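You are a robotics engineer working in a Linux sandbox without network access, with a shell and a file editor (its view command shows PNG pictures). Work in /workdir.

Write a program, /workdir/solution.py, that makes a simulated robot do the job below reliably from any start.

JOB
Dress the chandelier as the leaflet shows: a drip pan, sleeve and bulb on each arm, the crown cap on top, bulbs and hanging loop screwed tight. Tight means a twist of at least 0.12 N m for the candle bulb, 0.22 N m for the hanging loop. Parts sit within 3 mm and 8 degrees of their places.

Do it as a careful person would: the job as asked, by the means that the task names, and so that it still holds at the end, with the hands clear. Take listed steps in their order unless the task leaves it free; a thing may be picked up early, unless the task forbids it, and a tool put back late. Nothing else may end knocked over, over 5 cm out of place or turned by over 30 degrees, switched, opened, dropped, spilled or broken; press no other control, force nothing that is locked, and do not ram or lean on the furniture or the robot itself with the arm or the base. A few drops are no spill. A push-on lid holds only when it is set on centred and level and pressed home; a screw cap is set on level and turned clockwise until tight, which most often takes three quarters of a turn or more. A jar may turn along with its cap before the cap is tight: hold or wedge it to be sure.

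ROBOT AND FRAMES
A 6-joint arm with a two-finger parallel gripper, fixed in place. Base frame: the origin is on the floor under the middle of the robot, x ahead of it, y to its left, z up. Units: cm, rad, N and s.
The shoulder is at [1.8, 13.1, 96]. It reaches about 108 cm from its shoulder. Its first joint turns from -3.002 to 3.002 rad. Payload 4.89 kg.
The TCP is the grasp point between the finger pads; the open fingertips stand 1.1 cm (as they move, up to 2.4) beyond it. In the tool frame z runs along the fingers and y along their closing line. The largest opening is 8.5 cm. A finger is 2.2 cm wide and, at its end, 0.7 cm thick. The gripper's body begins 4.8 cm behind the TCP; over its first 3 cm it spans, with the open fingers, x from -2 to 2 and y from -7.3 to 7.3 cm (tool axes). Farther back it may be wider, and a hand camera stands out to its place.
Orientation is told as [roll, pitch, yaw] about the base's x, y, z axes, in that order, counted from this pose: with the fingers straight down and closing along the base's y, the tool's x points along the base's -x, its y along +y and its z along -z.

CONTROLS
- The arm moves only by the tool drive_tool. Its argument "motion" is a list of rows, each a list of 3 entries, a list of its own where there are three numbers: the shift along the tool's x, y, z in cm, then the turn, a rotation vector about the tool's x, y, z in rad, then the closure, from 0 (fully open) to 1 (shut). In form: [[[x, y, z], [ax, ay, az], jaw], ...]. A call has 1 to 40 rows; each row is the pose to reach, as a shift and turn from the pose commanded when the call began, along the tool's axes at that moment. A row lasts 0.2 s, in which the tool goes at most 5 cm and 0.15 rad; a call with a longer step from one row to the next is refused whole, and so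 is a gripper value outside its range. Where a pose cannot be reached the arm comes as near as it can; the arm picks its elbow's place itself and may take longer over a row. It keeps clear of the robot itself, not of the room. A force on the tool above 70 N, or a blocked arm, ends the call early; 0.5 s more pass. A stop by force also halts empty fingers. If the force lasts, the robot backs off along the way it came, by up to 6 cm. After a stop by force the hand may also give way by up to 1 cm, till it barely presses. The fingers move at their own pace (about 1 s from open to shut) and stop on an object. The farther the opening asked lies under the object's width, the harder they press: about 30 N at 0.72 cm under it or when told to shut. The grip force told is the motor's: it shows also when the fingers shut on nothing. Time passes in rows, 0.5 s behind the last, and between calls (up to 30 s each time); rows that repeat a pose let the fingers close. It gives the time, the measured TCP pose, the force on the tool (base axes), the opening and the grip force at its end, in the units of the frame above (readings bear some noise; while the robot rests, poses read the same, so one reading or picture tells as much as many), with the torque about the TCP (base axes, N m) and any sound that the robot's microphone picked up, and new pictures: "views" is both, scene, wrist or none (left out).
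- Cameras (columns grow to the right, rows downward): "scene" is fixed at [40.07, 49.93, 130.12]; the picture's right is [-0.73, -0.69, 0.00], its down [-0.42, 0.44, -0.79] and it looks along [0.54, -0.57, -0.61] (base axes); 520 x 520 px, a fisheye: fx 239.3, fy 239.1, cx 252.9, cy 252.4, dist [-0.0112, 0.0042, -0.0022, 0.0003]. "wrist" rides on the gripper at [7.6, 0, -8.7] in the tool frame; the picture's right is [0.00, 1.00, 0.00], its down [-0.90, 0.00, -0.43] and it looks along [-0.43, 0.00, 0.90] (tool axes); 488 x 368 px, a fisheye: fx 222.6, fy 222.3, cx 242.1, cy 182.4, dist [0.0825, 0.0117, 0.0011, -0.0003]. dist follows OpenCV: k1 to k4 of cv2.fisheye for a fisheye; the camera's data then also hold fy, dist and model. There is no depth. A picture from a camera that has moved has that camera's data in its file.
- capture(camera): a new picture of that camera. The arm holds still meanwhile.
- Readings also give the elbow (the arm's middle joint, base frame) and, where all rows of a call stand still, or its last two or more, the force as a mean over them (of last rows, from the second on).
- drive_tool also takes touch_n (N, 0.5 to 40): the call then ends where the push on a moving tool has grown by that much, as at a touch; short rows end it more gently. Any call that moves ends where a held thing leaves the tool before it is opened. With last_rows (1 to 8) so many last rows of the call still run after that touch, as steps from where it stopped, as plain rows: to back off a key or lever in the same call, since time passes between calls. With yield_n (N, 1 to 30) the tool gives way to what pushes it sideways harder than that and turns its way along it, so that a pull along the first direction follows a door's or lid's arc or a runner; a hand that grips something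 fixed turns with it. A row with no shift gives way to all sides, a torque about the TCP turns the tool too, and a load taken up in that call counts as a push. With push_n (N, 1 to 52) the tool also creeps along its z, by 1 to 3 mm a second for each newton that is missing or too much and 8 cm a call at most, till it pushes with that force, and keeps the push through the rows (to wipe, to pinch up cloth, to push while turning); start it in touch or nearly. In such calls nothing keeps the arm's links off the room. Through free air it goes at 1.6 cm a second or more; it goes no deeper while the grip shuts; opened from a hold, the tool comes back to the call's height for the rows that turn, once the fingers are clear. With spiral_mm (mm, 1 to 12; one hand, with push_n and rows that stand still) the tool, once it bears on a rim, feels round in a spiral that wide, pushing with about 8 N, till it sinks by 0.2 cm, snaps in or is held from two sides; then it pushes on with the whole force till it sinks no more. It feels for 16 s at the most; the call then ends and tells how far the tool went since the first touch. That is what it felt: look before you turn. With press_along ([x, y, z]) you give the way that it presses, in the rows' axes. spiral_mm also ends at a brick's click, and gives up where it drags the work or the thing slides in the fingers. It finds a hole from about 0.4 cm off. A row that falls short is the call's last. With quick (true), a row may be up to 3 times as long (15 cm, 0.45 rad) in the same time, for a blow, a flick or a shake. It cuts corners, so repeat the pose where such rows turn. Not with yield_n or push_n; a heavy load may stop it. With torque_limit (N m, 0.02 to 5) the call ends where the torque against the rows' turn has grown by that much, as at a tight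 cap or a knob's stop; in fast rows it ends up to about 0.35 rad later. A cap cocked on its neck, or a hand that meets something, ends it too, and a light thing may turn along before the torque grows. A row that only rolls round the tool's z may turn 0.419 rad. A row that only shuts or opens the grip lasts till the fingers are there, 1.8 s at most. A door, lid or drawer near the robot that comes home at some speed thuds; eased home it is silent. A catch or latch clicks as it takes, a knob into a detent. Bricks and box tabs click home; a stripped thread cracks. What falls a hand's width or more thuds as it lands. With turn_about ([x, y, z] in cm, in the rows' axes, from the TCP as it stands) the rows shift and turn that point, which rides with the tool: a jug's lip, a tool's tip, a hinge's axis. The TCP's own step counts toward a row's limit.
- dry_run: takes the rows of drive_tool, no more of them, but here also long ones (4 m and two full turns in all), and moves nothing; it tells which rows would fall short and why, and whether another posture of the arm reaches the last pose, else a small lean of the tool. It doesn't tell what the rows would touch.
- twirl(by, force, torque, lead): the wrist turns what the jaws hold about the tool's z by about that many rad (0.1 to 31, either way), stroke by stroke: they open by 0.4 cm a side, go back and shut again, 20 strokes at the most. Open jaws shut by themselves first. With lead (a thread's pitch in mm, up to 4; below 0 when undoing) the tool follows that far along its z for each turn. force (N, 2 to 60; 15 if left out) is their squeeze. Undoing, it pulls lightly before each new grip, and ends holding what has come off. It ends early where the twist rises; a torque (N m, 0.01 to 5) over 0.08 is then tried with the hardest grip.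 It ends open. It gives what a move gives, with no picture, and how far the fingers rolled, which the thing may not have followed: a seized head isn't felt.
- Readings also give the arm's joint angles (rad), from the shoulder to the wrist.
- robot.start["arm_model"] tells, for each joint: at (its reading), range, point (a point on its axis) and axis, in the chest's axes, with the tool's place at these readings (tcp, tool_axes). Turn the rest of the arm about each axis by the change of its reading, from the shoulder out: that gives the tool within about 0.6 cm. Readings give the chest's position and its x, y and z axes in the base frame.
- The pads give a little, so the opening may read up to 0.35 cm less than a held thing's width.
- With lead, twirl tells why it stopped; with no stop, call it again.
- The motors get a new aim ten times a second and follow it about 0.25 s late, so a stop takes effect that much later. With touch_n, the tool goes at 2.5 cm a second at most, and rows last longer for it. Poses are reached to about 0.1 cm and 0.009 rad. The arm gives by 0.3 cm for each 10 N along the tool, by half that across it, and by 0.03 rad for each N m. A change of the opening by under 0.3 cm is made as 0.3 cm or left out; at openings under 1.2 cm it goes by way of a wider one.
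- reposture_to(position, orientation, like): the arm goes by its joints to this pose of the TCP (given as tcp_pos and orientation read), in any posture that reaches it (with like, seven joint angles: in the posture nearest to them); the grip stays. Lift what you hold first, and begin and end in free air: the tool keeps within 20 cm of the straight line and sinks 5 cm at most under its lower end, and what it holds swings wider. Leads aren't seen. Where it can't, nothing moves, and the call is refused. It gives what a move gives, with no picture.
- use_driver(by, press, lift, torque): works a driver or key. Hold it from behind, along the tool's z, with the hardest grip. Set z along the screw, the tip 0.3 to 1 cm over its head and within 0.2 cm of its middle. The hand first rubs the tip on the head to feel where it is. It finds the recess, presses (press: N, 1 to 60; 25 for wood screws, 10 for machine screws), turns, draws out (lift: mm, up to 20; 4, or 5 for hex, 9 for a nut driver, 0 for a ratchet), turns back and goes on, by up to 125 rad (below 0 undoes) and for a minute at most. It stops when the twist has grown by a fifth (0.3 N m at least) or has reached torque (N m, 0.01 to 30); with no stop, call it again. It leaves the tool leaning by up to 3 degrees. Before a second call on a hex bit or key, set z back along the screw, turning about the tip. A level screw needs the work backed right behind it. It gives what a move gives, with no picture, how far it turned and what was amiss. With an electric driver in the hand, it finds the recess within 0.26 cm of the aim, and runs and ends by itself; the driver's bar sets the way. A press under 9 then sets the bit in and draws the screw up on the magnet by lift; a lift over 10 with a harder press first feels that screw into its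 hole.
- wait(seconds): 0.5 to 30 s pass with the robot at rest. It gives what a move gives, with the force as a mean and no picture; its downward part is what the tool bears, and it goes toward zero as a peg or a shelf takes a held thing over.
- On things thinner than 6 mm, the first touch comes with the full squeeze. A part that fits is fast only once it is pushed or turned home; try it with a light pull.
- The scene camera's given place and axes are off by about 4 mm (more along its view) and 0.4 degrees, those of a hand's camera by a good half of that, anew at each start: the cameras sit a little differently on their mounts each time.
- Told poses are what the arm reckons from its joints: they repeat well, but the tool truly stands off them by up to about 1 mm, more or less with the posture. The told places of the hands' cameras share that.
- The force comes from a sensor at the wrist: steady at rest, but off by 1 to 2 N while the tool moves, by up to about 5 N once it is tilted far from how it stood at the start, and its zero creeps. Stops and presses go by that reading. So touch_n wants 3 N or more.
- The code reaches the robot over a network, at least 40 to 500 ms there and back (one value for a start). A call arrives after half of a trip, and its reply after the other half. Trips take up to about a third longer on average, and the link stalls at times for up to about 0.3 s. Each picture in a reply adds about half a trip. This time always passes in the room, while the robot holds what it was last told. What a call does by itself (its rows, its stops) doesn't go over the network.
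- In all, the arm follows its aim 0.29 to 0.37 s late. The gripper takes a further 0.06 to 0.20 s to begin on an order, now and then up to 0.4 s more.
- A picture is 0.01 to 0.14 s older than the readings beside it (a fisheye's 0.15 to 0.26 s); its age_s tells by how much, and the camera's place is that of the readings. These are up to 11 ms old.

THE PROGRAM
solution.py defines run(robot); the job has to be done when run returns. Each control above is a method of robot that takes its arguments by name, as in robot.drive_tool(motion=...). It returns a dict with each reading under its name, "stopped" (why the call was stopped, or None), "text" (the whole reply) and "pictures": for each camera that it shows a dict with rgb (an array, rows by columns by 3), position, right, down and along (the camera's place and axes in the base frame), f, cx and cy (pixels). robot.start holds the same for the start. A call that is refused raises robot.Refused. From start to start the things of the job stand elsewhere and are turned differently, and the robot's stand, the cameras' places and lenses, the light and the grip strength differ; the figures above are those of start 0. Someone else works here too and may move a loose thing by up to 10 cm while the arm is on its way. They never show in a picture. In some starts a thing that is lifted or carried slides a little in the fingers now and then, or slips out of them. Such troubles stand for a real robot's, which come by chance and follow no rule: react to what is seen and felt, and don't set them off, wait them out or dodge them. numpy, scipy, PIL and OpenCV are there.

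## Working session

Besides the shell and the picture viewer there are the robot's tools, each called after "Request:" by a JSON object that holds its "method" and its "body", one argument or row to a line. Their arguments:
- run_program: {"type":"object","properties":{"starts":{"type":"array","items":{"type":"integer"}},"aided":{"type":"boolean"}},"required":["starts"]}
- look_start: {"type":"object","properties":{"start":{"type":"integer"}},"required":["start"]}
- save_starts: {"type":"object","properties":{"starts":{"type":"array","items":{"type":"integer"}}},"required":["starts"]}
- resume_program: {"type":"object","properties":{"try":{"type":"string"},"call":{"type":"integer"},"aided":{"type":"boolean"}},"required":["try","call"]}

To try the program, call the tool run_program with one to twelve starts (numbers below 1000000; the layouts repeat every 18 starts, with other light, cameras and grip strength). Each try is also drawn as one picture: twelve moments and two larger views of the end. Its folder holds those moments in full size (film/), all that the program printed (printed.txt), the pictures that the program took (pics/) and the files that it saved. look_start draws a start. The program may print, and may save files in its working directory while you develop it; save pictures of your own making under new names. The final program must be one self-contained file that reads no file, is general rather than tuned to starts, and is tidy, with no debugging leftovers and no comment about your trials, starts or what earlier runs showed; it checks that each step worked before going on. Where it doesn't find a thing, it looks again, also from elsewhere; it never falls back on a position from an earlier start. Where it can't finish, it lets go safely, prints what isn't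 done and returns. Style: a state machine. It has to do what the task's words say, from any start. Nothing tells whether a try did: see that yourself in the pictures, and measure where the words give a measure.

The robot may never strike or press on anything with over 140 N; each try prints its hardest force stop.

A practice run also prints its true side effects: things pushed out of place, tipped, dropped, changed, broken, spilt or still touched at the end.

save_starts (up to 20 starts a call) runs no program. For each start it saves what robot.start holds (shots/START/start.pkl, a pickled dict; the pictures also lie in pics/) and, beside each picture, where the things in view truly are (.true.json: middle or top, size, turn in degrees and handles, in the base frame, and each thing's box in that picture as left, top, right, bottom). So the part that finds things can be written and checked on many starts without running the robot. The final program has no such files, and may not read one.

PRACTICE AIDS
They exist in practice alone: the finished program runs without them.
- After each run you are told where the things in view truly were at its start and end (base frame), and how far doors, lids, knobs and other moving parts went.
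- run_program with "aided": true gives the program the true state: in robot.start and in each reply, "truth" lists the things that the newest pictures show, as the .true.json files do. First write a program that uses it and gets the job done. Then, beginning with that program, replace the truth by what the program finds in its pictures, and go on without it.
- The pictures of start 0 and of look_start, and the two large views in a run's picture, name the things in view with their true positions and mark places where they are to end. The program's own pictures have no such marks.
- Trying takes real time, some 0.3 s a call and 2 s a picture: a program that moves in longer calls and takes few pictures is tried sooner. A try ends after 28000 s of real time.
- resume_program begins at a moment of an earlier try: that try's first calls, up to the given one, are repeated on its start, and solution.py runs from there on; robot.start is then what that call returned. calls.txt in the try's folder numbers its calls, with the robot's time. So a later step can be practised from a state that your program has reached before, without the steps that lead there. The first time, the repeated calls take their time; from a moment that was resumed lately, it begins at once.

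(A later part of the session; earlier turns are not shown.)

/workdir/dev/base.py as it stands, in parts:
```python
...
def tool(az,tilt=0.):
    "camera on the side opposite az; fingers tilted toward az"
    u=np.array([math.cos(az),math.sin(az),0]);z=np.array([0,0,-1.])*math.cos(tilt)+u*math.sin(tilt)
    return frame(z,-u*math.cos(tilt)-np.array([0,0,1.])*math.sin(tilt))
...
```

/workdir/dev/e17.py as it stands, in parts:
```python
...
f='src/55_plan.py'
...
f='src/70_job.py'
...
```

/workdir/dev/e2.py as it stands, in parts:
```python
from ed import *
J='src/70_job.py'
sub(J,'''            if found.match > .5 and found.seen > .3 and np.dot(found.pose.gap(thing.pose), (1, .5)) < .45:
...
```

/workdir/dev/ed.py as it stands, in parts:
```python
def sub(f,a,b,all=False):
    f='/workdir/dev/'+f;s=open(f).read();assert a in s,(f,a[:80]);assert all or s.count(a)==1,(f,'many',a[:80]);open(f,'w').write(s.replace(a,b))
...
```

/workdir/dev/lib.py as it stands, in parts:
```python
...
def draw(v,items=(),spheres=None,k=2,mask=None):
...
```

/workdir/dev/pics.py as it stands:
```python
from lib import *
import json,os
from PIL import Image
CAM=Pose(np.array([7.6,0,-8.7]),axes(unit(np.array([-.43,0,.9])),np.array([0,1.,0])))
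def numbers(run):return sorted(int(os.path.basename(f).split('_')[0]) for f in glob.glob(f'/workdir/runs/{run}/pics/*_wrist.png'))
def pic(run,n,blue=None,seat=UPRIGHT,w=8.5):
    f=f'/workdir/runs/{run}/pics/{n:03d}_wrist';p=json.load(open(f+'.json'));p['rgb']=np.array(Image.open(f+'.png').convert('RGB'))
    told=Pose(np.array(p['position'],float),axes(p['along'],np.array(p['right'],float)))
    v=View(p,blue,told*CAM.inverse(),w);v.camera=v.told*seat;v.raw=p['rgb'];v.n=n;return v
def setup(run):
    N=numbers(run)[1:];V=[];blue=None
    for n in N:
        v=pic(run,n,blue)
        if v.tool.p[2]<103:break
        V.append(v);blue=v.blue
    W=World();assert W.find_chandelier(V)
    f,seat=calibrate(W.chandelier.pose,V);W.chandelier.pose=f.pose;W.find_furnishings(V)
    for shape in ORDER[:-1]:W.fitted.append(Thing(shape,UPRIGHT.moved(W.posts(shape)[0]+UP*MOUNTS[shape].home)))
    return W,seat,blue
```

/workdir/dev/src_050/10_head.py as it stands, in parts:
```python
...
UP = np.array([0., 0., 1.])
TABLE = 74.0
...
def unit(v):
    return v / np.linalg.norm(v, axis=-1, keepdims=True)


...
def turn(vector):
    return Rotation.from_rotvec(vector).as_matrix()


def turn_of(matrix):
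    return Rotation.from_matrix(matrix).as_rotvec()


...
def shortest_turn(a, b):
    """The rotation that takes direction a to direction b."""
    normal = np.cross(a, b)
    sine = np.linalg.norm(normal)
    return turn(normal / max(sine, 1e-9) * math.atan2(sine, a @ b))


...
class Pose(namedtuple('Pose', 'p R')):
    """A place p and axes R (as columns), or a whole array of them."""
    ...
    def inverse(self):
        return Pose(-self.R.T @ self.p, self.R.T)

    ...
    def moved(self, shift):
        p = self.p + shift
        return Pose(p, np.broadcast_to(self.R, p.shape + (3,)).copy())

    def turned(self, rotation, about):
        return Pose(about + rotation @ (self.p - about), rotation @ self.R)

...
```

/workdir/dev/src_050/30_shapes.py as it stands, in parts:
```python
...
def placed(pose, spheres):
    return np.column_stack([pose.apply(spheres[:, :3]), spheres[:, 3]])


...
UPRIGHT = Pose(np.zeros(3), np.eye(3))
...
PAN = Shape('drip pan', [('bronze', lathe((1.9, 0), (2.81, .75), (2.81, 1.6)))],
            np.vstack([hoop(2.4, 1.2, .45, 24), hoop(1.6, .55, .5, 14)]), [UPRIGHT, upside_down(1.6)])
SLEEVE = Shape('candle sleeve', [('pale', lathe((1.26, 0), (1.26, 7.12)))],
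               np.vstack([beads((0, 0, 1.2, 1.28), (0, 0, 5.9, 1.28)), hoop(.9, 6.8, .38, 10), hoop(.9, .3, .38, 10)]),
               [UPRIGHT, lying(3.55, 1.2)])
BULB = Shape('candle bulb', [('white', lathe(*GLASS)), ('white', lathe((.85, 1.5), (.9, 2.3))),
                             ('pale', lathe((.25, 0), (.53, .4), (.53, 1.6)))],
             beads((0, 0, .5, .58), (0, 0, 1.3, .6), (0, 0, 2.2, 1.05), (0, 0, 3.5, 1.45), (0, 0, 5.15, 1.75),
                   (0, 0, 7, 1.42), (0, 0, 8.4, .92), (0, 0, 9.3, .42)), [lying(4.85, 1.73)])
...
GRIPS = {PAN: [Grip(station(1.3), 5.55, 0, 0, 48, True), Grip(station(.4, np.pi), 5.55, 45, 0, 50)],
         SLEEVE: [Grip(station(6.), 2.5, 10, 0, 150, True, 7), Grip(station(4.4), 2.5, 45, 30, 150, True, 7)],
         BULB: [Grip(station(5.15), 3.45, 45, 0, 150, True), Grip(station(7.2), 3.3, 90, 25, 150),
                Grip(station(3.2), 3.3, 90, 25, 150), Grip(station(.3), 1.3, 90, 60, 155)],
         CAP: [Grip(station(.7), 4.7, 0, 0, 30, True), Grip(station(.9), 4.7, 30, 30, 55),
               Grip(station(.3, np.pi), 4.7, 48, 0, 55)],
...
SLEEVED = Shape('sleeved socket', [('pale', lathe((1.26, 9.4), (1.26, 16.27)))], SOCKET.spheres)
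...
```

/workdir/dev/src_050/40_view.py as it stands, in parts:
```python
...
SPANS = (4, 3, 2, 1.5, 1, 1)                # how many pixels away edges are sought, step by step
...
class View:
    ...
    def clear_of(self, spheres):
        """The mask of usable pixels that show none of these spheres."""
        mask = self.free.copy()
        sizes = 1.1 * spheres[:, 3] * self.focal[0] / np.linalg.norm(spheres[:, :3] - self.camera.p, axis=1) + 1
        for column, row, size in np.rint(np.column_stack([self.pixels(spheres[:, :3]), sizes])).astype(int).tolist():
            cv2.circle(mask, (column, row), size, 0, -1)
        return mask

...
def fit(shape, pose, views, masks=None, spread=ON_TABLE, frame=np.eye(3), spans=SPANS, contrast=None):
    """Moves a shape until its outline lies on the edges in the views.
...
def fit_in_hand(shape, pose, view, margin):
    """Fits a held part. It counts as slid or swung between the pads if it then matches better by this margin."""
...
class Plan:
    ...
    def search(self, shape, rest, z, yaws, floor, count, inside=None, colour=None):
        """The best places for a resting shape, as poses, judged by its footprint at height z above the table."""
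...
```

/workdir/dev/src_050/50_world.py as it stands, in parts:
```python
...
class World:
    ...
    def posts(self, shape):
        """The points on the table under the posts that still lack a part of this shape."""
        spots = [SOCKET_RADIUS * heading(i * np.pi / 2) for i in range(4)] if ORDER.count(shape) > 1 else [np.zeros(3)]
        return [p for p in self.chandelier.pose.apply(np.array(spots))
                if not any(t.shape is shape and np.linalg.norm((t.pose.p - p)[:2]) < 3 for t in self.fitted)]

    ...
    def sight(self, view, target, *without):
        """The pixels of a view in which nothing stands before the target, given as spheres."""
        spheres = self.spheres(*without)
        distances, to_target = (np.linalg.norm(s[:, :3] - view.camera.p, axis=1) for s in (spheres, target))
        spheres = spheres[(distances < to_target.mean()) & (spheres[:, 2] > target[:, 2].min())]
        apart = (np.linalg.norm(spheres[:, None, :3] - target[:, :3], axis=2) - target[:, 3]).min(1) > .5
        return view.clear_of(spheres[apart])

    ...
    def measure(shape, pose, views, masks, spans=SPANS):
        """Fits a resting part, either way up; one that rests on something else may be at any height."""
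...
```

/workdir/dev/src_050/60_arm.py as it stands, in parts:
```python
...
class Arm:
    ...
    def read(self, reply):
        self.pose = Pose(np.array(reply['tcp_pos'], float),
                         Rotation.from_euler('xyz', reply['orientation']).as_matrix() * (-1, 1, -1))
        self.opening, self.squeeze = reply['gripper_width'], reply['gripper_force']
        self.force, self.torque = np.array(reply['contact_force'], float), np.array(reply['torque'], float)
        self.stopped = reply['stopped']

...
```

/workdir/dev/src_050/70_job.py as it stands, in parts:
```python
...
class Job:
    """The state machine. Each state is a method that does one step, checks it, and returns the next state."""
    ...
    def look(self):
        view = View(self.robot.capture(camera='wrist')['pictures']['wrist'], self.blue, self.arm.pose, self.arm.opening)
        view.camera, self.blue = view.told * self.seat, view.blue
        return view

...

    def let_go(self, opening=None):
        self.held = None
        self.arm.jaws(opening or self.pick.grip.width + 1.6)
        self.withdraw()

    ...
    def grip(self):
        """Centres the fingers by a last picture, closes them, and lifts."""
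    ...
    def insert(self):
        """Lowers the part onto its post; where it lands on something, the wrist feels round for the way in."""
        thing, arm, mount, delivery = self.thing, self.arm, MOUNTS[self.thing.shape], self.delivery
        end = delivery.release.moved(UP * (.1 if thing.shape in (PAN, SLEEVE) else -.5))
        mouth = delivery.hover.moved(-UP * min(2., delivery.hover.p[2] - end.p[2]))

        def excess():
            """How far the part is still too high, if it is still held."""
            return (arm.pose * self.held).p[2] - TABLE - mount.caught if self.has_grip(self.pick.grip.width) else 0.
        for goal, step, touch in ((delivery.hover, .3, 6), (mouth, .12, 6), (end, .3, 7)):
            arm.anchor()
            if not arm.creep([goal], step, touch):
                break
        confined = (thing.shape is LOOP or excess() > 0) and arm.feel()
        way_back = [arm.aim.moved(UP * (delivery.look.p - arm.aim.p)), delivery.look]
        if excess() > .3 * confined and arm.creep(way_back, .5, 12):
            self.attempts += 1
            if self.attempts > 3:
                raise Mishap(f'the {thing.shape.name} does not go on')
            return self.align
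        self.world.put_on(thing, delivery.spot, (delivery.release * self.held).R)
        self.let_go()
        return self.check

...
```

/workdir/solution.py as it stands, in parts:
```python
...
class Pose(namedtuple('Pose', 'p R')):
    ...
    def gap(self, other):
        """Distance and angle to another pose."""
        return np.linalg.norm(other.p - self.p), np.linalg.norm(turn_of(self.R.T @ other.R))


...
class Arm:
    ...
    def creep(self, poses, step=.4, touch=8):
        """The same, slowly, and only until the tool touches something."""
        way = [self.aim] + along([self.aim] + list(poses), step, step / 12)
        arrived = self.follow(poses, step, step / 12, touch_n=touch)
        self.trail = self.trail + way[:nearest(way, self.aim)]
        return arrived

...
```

View /tmp/a.png

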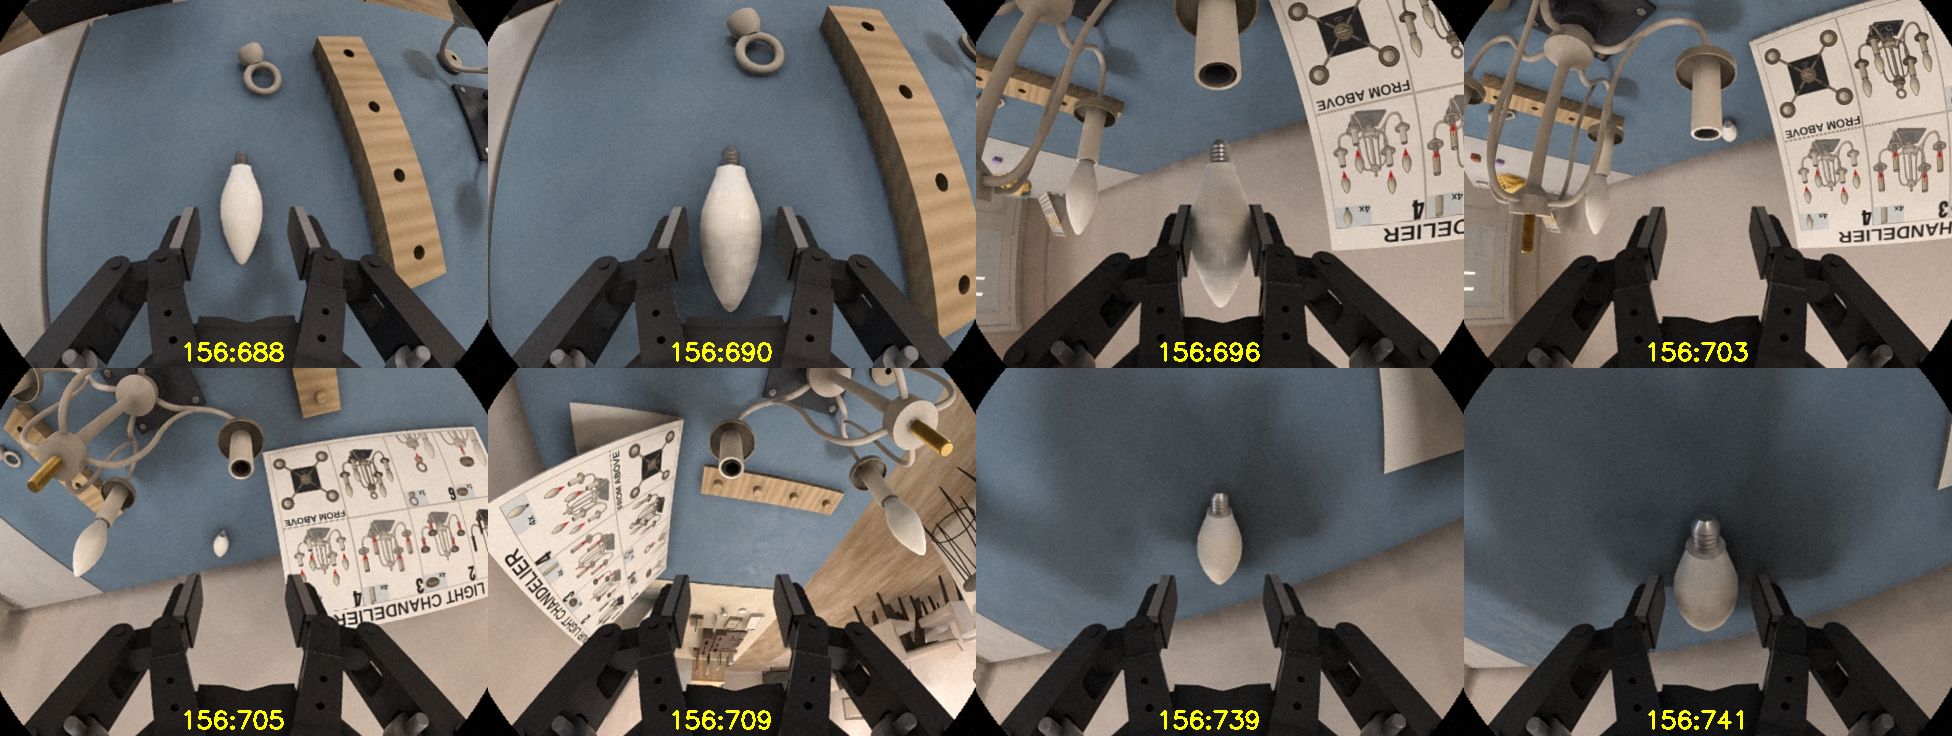

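```bash
cd /workdir/dev; cat > x5.py <<'E'
from pics import *
run='050_start156'
W,seat,blue=setup(run);W.fitted=[t for t in W.fitted if t.shape in (PAN,SLEEVE)]
print('chand',W.chandelier.pose.p,seat.p)
ims=[]
for g,a,c in ((690,696,703),(758,764,771),(593,601,608)):
    v=pic(run,g,blue,seat,5.2)
    best=max((W.measure(BULB,Pose(np.append(v.tool.p[:2],TABLE),turn(UP*y))*BULB.rests[0],[v],[v.free],(8,6)+SPANS) for y in np.arange(24)*np.pi/12),key=lambda f:f.match)
    held=v.tool.inverse()*best.pose
    centre=(held*GRIPS[BULB][0].frame).p
    held=held.turned(shortest_turn(held.R[:,2],unit(held.R[:,2]*(1,0,1))),centre);held=held.moved(np.array([0,-centre[1],0]))
    u=pic(run,a,blue,seat,3.45);f=fit_in_hand(BULB,u.tool*held,u,.12)
    spot=min(W.posts(BULB),key=lambda p:np.linalg.norm((p-f.pose.p)[:2]))
    post=UPRIGHT.moved(spot);mask=W.sight(u,placed(post,SLEEVED.spheres))&u.clear_of(placed(f.pose,BULB.spheres))
    s=fit(SLEEVED,post,[u],[mask],(.08,.08,.03,1e-4,1e-4,1e-4),spans=(3,2,1.5,1,1))
    h2=u.tool.inverse()*f.pose
    rel=Pose(s.pose.p*(1,1,0)+UP*(TABLE+15.55),shortest_turn(f.pose.R[:,2],UP)@f.pose.R)*h2.inverse()
    w=pic(run,c,blue,seat,5.05)
    print(g,'table',round(best.match,2),'held',held.p,'hand',round(f.match,2),round(f.seen,2),'moved(tool)',h2.p-held.p,np.degrees(turn_of(h2.R@held.R.T)),'post',round(s.match,2),round(s.seen,2),s.pose.p-spot)
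    print('    after withdrawal, in release tool frame',(rel.inverse()*w.tool).p,np.degrees(turn_of(rel.R.T@w.tool.R)),'base',w.tool.p-rel.p)
    ims.append(draw(u,[(BULB,u.tool*held,(0,255,0)),(BULB,f.pose,(0,0,255)),(SLEEVED,s.pose,(0,0,255))],k=3)[:1000,480:1000])
cv2.imwrite('/tmp/a.png',np.hstack(ims))
E
python3 x5.py; sed -n 702,709p ../runs/050_start156/calls.txt;  sed -n 543,551p ../runs/050_start156/calls.txt
```

```text
chand [ 60.079 -46.603  73.998] [-0.026  0.024 -0.063]
690 table 0.81 held [ 3.726 -0.     4.583] hand 0.44 0.55 moved(tool) [0.02  0.006 0.075] [ 0.218  0.032 -0.249] post 0.79 0.76 [ 0.05  -0.036 -0.022]
    after withdrawal, in release tool frame [-0.319  0.093 -4.574] [ 0.398 -0.764 -0.443] base [2.193 2.472 3.18 ]
758 table 0.81 held [3.669 0.    4.509] hand 0.76 0.53 moved(tool) [-0.052  0.056  0.046] [ 0.003 -0.056  0.003] post 0.74 0.73 [ 0.048  0.036 -0.018]
    after withdrawal, in release tool frame [-2.356  0.048 -4.95 ] [ 0.092 -0.21  -0.115] base [-0.347  2.243  4.991]
593 table 0.82 held [3.665 0.    4.51 ] hand 0.52 0.55 moved(tool) [0.071 0.033 0.028] [ 0.136  0.418 -0.161] post 0.75 0.77 [ 0.103  0.043 -0.019]
    after withdrawal, in release tool frame [-5.512 -0.006 -3.824] [ 0.613 -0.791 -0.564] base [-0.031 -0.515  6.689]
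702 2299.1 s capture
703 2301.2 s drive_tool
704 2302.5 s drive_tool
705 2305.9 s drive_tool
706 2307.6 s drive_tool
707 2311.0 s drive_tool
708 2311.0 s capture
709 2312.5 s drive_tool
543 1785.2 s capture
544 1787.3 s drive_tool
545 1788.8 s drive_tool
546 1791.3 s drive_tool
547 1798.2 s drive_tool
548 1800.0 s drive_tool
549 1803.9 s drive_tool
550 1803.9 s capture
551 1805.4 s drive_tool
```

View /tmp/a.png

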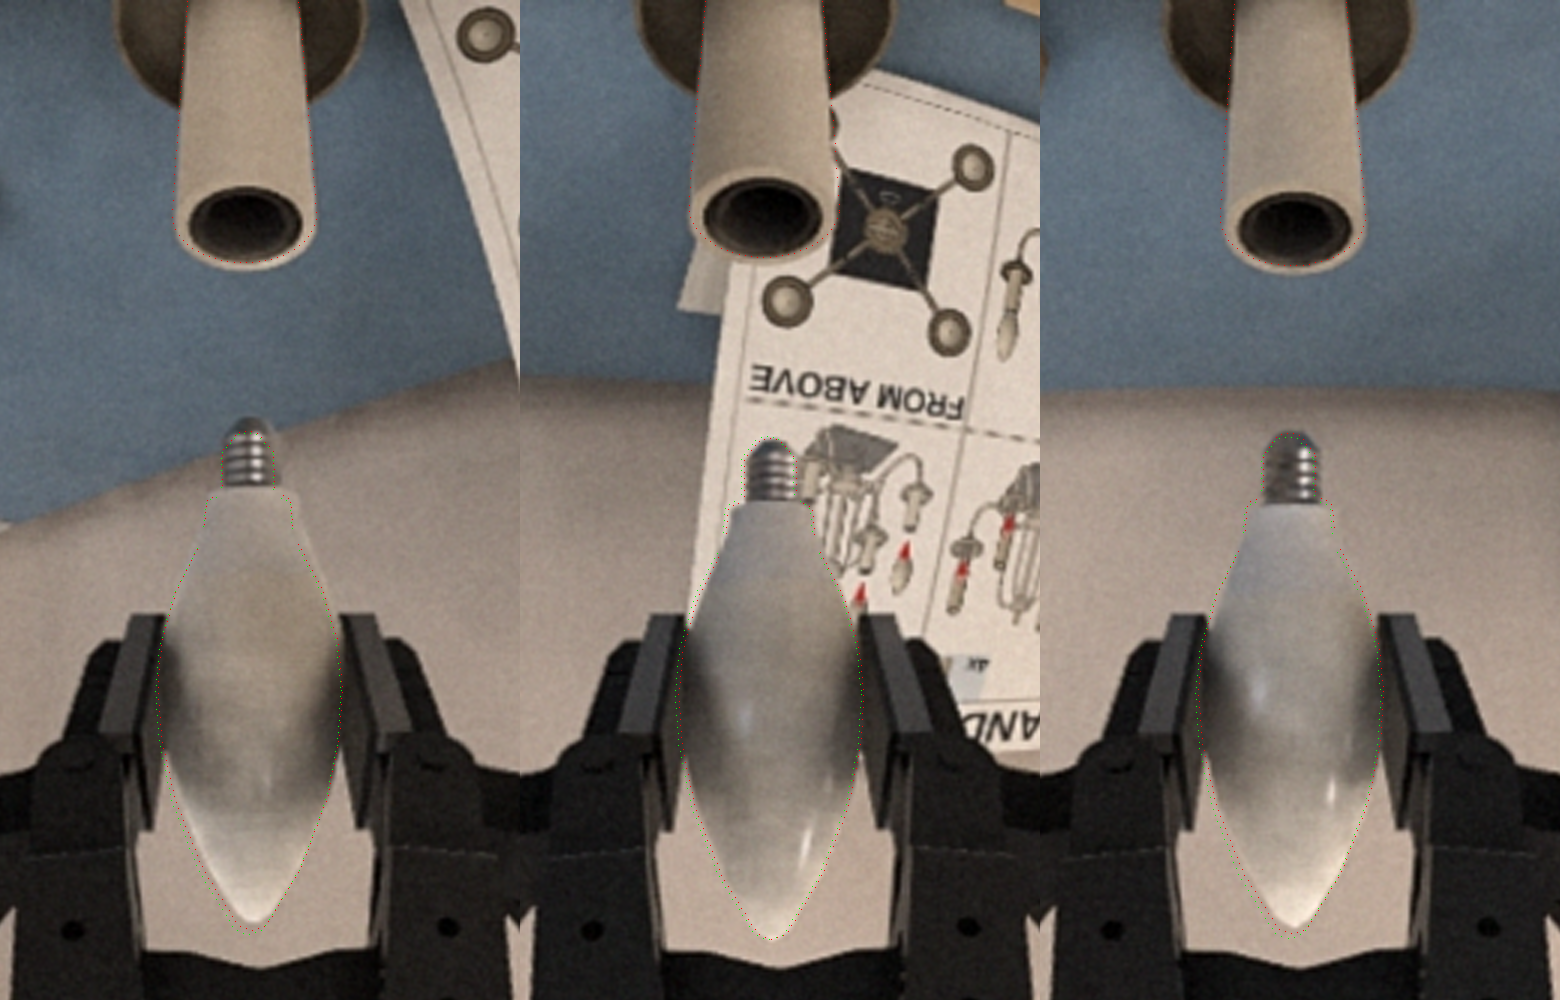

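```bash
cd /workdir/dev; cat > x6.py <<'E'
import re,glob,numpy as np
rows=[]
for f in sorted(glob.glob('../runs/0[2-4]*/log.txt')):
    L=open(f).read().split('\n')
    for i,l in enumerate(L):
        if l.startswith('== align') and 'candle bulb' in l:
            blk=[]
            for m in L[i+1:i+16]:
                if m.startswith('== ') and not m.startswith(('== insert','== check')):break
                blk.append(m)
            h=[m for m in blk if m.strip().startswith('hand')]
            if not h or 'T[' not in h[0] or not any('== insert' in m for m in blk):continue
            g=re.search(r'match (\S+) .* moved \[(.*?)\] \[(.*?)\] T\[.*?\] \S+ (\d+) d=\[(.*?)\]',h[0])
            if not g:continue
            sp=[k for k,m in enumerate(blk) if 'spiral' in m]
            e=re.search(r' e \[(.*?)\]',blk[sp[0]]).group(1) if sp else ''
            post=[m for m in blk if m.strip().startswith('post')]
            rows.append((f[8:-8],float(g.group(1)),round(float(np.linalg.norm(np.array(g.group(3).split(),float))),1),int(g.group(4)),g.group(5),e,post[0][post[0].find('T['):][:34] if post else '-'))
print(len(rows))
for r in rows:
    if r[3]>2 or r[5]:print(*r,sep=' | ')
E
python3 x6.py
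```

```text
214
024_start0 | 0.67 | 0.4 | 4 | 0.06 0.11 0.   | -0.04 -0.03 -0.45 | T[81.4, -4.9, 94.4] -117.0 0 d=[-0
024_start10 | 0.4 | 0.1 | 90 | -27.08  11.12 -22.05 | -0.07 -0.01 -0.4  | T[38.3, -22.0, 75.7] -122.0 90 d=[
024_start10 | 0.68 | 1.9 | 90 | -13.75   3.84 -22.19 |  | T[38.3, -22.0, 75.7] -122.0 90 d=[
024_start10 | 0.64 | 0.1 | 90 |  -9.43   8.83 -22.1  |  | T[30.8, -27.0, 75.7] -167.0 90 d=[
024_start10 | 0.59 | 0.1 | 90 | -13.    25.05 -22.07 |  | T[30.8, -27.0, 75.7] -167.0 90 d=[
024_start17 | 0.65 | 0.2 | 4 | 0.04 0.06 0.16 |  | T[50.5, -57.5, 94.4] -174.0 0 d=[-
025_start18 | 0.61 | 0.2 | 6 | -0.15 -0.05  0.01 |  | T[81.4, -4.9, 94.4] -155.0 0 d=[ 0
025_start27 | 0.6 | 0.4 | 4 | -0.06 -0.07  0.06 |  | T[68.1, 47.0, 94.4] -89.0 0 d=[-0.
025_start31 | 0.75 | 0.9 | 3 |  0.05 -0.26  0.18 |  | T[86.4, 9.9, 94.4] -111.0 0 d=[ 0.
027_start56 | 0.76 | 0.4 | 4 | 0.15 0.06 0.02 |  | T[61.2, -32.7, 94.4] -87.0 0 d=[ 0
027_start57 | 0.73 | 0.4 | 90 |  -1.69 -15.41 -22.01 |  | T[80.2, 23.0, 75.7] -53.0 90 d=[ -
027_start57 | 0.75 | 0.5 | 90 |  17.91 -15.39 -22.01 |  | T[80.2, 23.0, 75.7] -53.0 90 d=[ 1
027_start57 | 0.78 | 0.1 | 90 |  18.04   4.48 -22.14 |  | T[80.2, 23.0, 75.7] -53.0 90 d=[ 1
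030_start89 | 0.51 | 0.1 | 5 | -0.03  0.16  0.04 | -0.02 -0.01 -0.7  | T[50.6, -29.5, 94.4] 103.0 0 d=[-0
030_start89 | 0.79 | 0.5 | 4 | -0.06 -0.05  0.08 |  0.06  0.12 -0.67 | T[50.5, -57.5, 94.4] -174.0 0 d=[-
031_start81 | 0.75 | 0.4 | 3 | -0.01 -0.02  0.06 |  | T[54.1, 61.0, 94.4] 131.0 0 d=[-0.
031_start83 | 0.77 | 1.0 | 5 |  0.04  0.05 -0.04 |  0.04 -0.09 -0.47 | T[51.6, -24.9, 94.4] 53.0 0 d=[ 0.
043_start12 | 0.76 | 0.5 | 3 | -0.06  0.2   0.05 |  | T[69.9, -36.6, 94.4] 79.0 0 d=[-0.
```

```bash
cd /workdir/dev; cat q12.py; echo ----; cut -c1-220 patch5.py; echo ----; cat patch7.py; echo ---; cat patch6.py; cat ed.py
```

```text
from pics import *
W,seat,blue=setup(sys.argv[1])
P=lambda p:f'Pose(np.array({p.p.tolist()}), np.array({p.R.tolist()}))'
names={BLOCK:'BLOCK',BOARD:'BOARD',LEAFLET:'LEAFLET'}
open('patch5.py','w').write(f'''
_init = Job.__init__
def init(self, robot):
    _init(self, robot); W = self.world
    W.chandelier = Thing(CHANDELIER, {P(W.chandelier.pose)})
    self.seat = {P(seat)}; self.blue = np.float32({blue.tolist()})
    W.table, W.half = {P(W.table)}, np.array({W.half.tolist()})
    W.furnishings = [{', '.join(f'Thing({names[t.shape]}, {P(t.pose)})' for t in W.furnishings)}]
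    for shape in ORDER:
        t = Thing(shape, UPRIGHT.moved(W.posts(shape)[0] + UP * (MOUNTS[shape].home if shape is not LOOP else MOUNTS[shape].rest))); t.slack = shape is LOOP; W.fitted.append(t)
    self.arm.closure = 1 - self.arm.opening / 8.5
    robot.start = dict(robot.start); robot.start.setdefault('pictures', {{}})
    first = [self.choose]; survey = self.survey
    def once():
        self.survey = survey
        return self.choose
    self.survey = once
Job.__init__ = init
''')
----

_init = Job.__init__
def init(self, robot):
    _init(self, robot); W = self.world
    W.chandelier = Thing(CHANDELIER, Pose(np.array([56.585224526698674, -50.02072248583981, 74.00262554635209]), np.array([[0.7070538554600366, -0.7071597029480572, -2.347982938831862e-06], [0.7071597029456699, 0.7070538
    self.seat = Pose(np.array([-0.07494836025091312, 0.1225646378833598, 0.2784134372730418]), np.array([[0.9999954063071924, -0.003001313723364309, 0.0004236513269400332], [0.003000935028645715, 0.9999950996125442, 0.00
    W.table, W.half = Pose(np.array([68.08521270751953, -50.520729064941406, 74.0]), np.array([[0.0, 1.0, 0.0], [-1.0, 0.0, 0.0], [0.0, -0.0, 1.0]])), np.array([59.99999237060547, 34.99999237060547])
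    W.furnishings = [Thing(BLOCK, Pose(np.array([59.72881056816149, -78.61929289311355, 74.00088749154895]), np.array([[-0.948684909830364, -0.31622293063546986, -6.844390369703891e-07], [0.3162229306358196, -0.948684909
    for shape in ORDER:
        t = Thing(shape, UPRIGHT.moved(W.posts(shape)[0] + UP * (MOUNTS[shape].home if shape is not LOOP else MOUNTS[shape].rest))); t.slack = shape is LOOP; W.fitted.append(t)
    self.arm.closure = 1 - self.arm.opening / 8.5
    robot.start = dict(robot.start); robot.start.setdefault('pictures', {})
    first = [self.choose]; survey = self.survey
    def once():
        self.survey = survey
        return self.choose
    self.survey = once
Job.__init__ = init
----

# fault injection: after the first survey every bulb is believed to lie the other way round; for the 1st and 3rd bulb the approach check is off
_survey7 = Job.survey
def survey(self):
    r = _survey7(self)
    if not _S.get('flipped'):
        _S['flipped'] = True
        for t in self.world.loose:
            if t.shape is BULB: t.pose = reversed_pose(BULB, t.pose)
        self.awkward = [t for t in self.world.loose if self.planner.cornered(t)]
    return r
Job.survey = survey
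_wrong7 = wrong_way_round
def wrong_way_round(shape, found, view, mask):
    r = _wrong7(shape, found, view, mask); j = _S['job']
    if shape is BULB:
        off = _S['state'] == 'approach' and len(j.world.fitted) in (8, 10) and _S.get('caught') != len(j.world.fitted)
        if r and _S['state'] == 'align': _S['caught'] = len(j.world.fitted)
        L('   WRONGWAY', _S['state'], r, 'off' if off else '')
        return r and not off
    return r
_init7 = Job.__init__
def init(self, robot): _init7(self, robot); _S['job'] = self
Job.__init__ = init
---

_choose0 = Job.choose
def _choose(self):
    r = _choose0(self)
    return self.finish if r == self.approach and not self.aside and not self.awkward else r
_choose.__name__ = 'choose'; Job.choose = _choose
def sub(f,a,b,all=False):
    f='/workdir/dev/'+f;s=open(f).read();assert a in s,(f,a[:80]);assert all or s.count(a)==1,(f,'many',a[:80]);open(f,'w').write(s.replace(a,b))
def between(f,a,b,new):
    f='/workdir/dev/'+f;s=open(f).read();i=s.index(a);j=s.index(b,i+1) if b else len(s);open(f,'w').write(s[:i]+new+s[j:])
```

```bash
cd /workdir/dev; cat > /tmp/e.py <<'E'
from ed import *
sub('src/70_job.py',"""        way_back = [arm.aim.moved(UP * (delivery.look.p - arm.aim.p)), delivery.look]
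        if excess() > .3 * confined and arm.creep(way_back, .5, 12):
""","""        leaning = confined and thing.shape is BULB and self.has_swung()
        way_back = [arm.aim.moved(UP * (delivery.look.p - arm.aim.p)), delivery.look]
        if (leaning or excess() > .3 * confined) and arm.creep(way_back, .5, 12):
""")
sub('src/70_job.py',"""    def let_go(self, opening=None):
""","""    def has_swung(self):
        \"\"\"Whether the hand has strayed to find the post, as when the part has swung between the pads; notes how far.\"\"\"
        tool, ahead = self.arm.pose, unit(np.cross(self.arm.pose.R[:, 1], UP))
        stray, part = (tool.p - self.delivery.release.p) @ ahead, tool * self.held
        if abs(stray) < .25:
            return False
        centre = (part * self.pick.grip.frame).p
        self.held = tool.inverse() * part.turned(shortest_turn(UP, unit(centre - part.p + stray * ahead)), centre)
        return True

    def let_go(self, opening=None):
""")
E
PYTHONPATH=. python3 /tmp/e.py; ./build.sh; python3 lint.py
cat > patch8.py <<'E'

# fault injection: each bulb is believed swung; pictures do not correct it; no screwing
_carry8 = Job.carry
def carry(self):
    k = len(self.world.fitted) - 8
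    if self.thing.shape is BULB and not self.aside and k not in _S.setdefault('inj', {}):
        rng = np.random.default_rng(int(self.home.p[0] * 100) + k)
        a = rng.uniform(5, 9) * rng.choice([-1, 1]); fix = bool((k + int(self.home.p[0] * 100)) % 3); _S['inj'][k] = a; _S['fix'] = fix
        c = (self.held * self.pick.grip.frame).p
        self.held = self.held.turned(turn(np.array([0, np.radians(a), 0])), c)
        L(f'   INJECT {a:.1f} fix {fix} pitch {self.pick.pitch:.0f}')
    return _carry8(self)
carry.__name__ = 'carry'; Job.carry = carry
_fit8 = fit_in_hand
def fit_in_hand(shape, pose, view, margin):
    r = _fit8(shape, pose, view, margin)
    return r._replace(pose=pose) if shape is BULB and r.pose.gap(pose)[1] < .2 else r
_swung8 = Job.has_swung
def has_swung(self):
    ahead = unit(np.cross(self.arm.pose.R[:, 1], UP)); L(f"   STRAY {(self.arm.pose.p - self.delivery.release.p) @ ahead:.2f}")
    return _S['fix'] and _swung8(self)
Job.has_swung = has_swung
def embrace(self):
    self.thing.slack = False
    return self.finish if len(self.world.fitted) == 12 else self.choose
Job.embrace = embrace
E
./build.sh 8; cat patch8.py >> ../solution.py; python3 -c "compile(open('../solution.py').read(),'s','exec')"
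```

```text
1875 lines
undefined set()
long []
1946 lines
```

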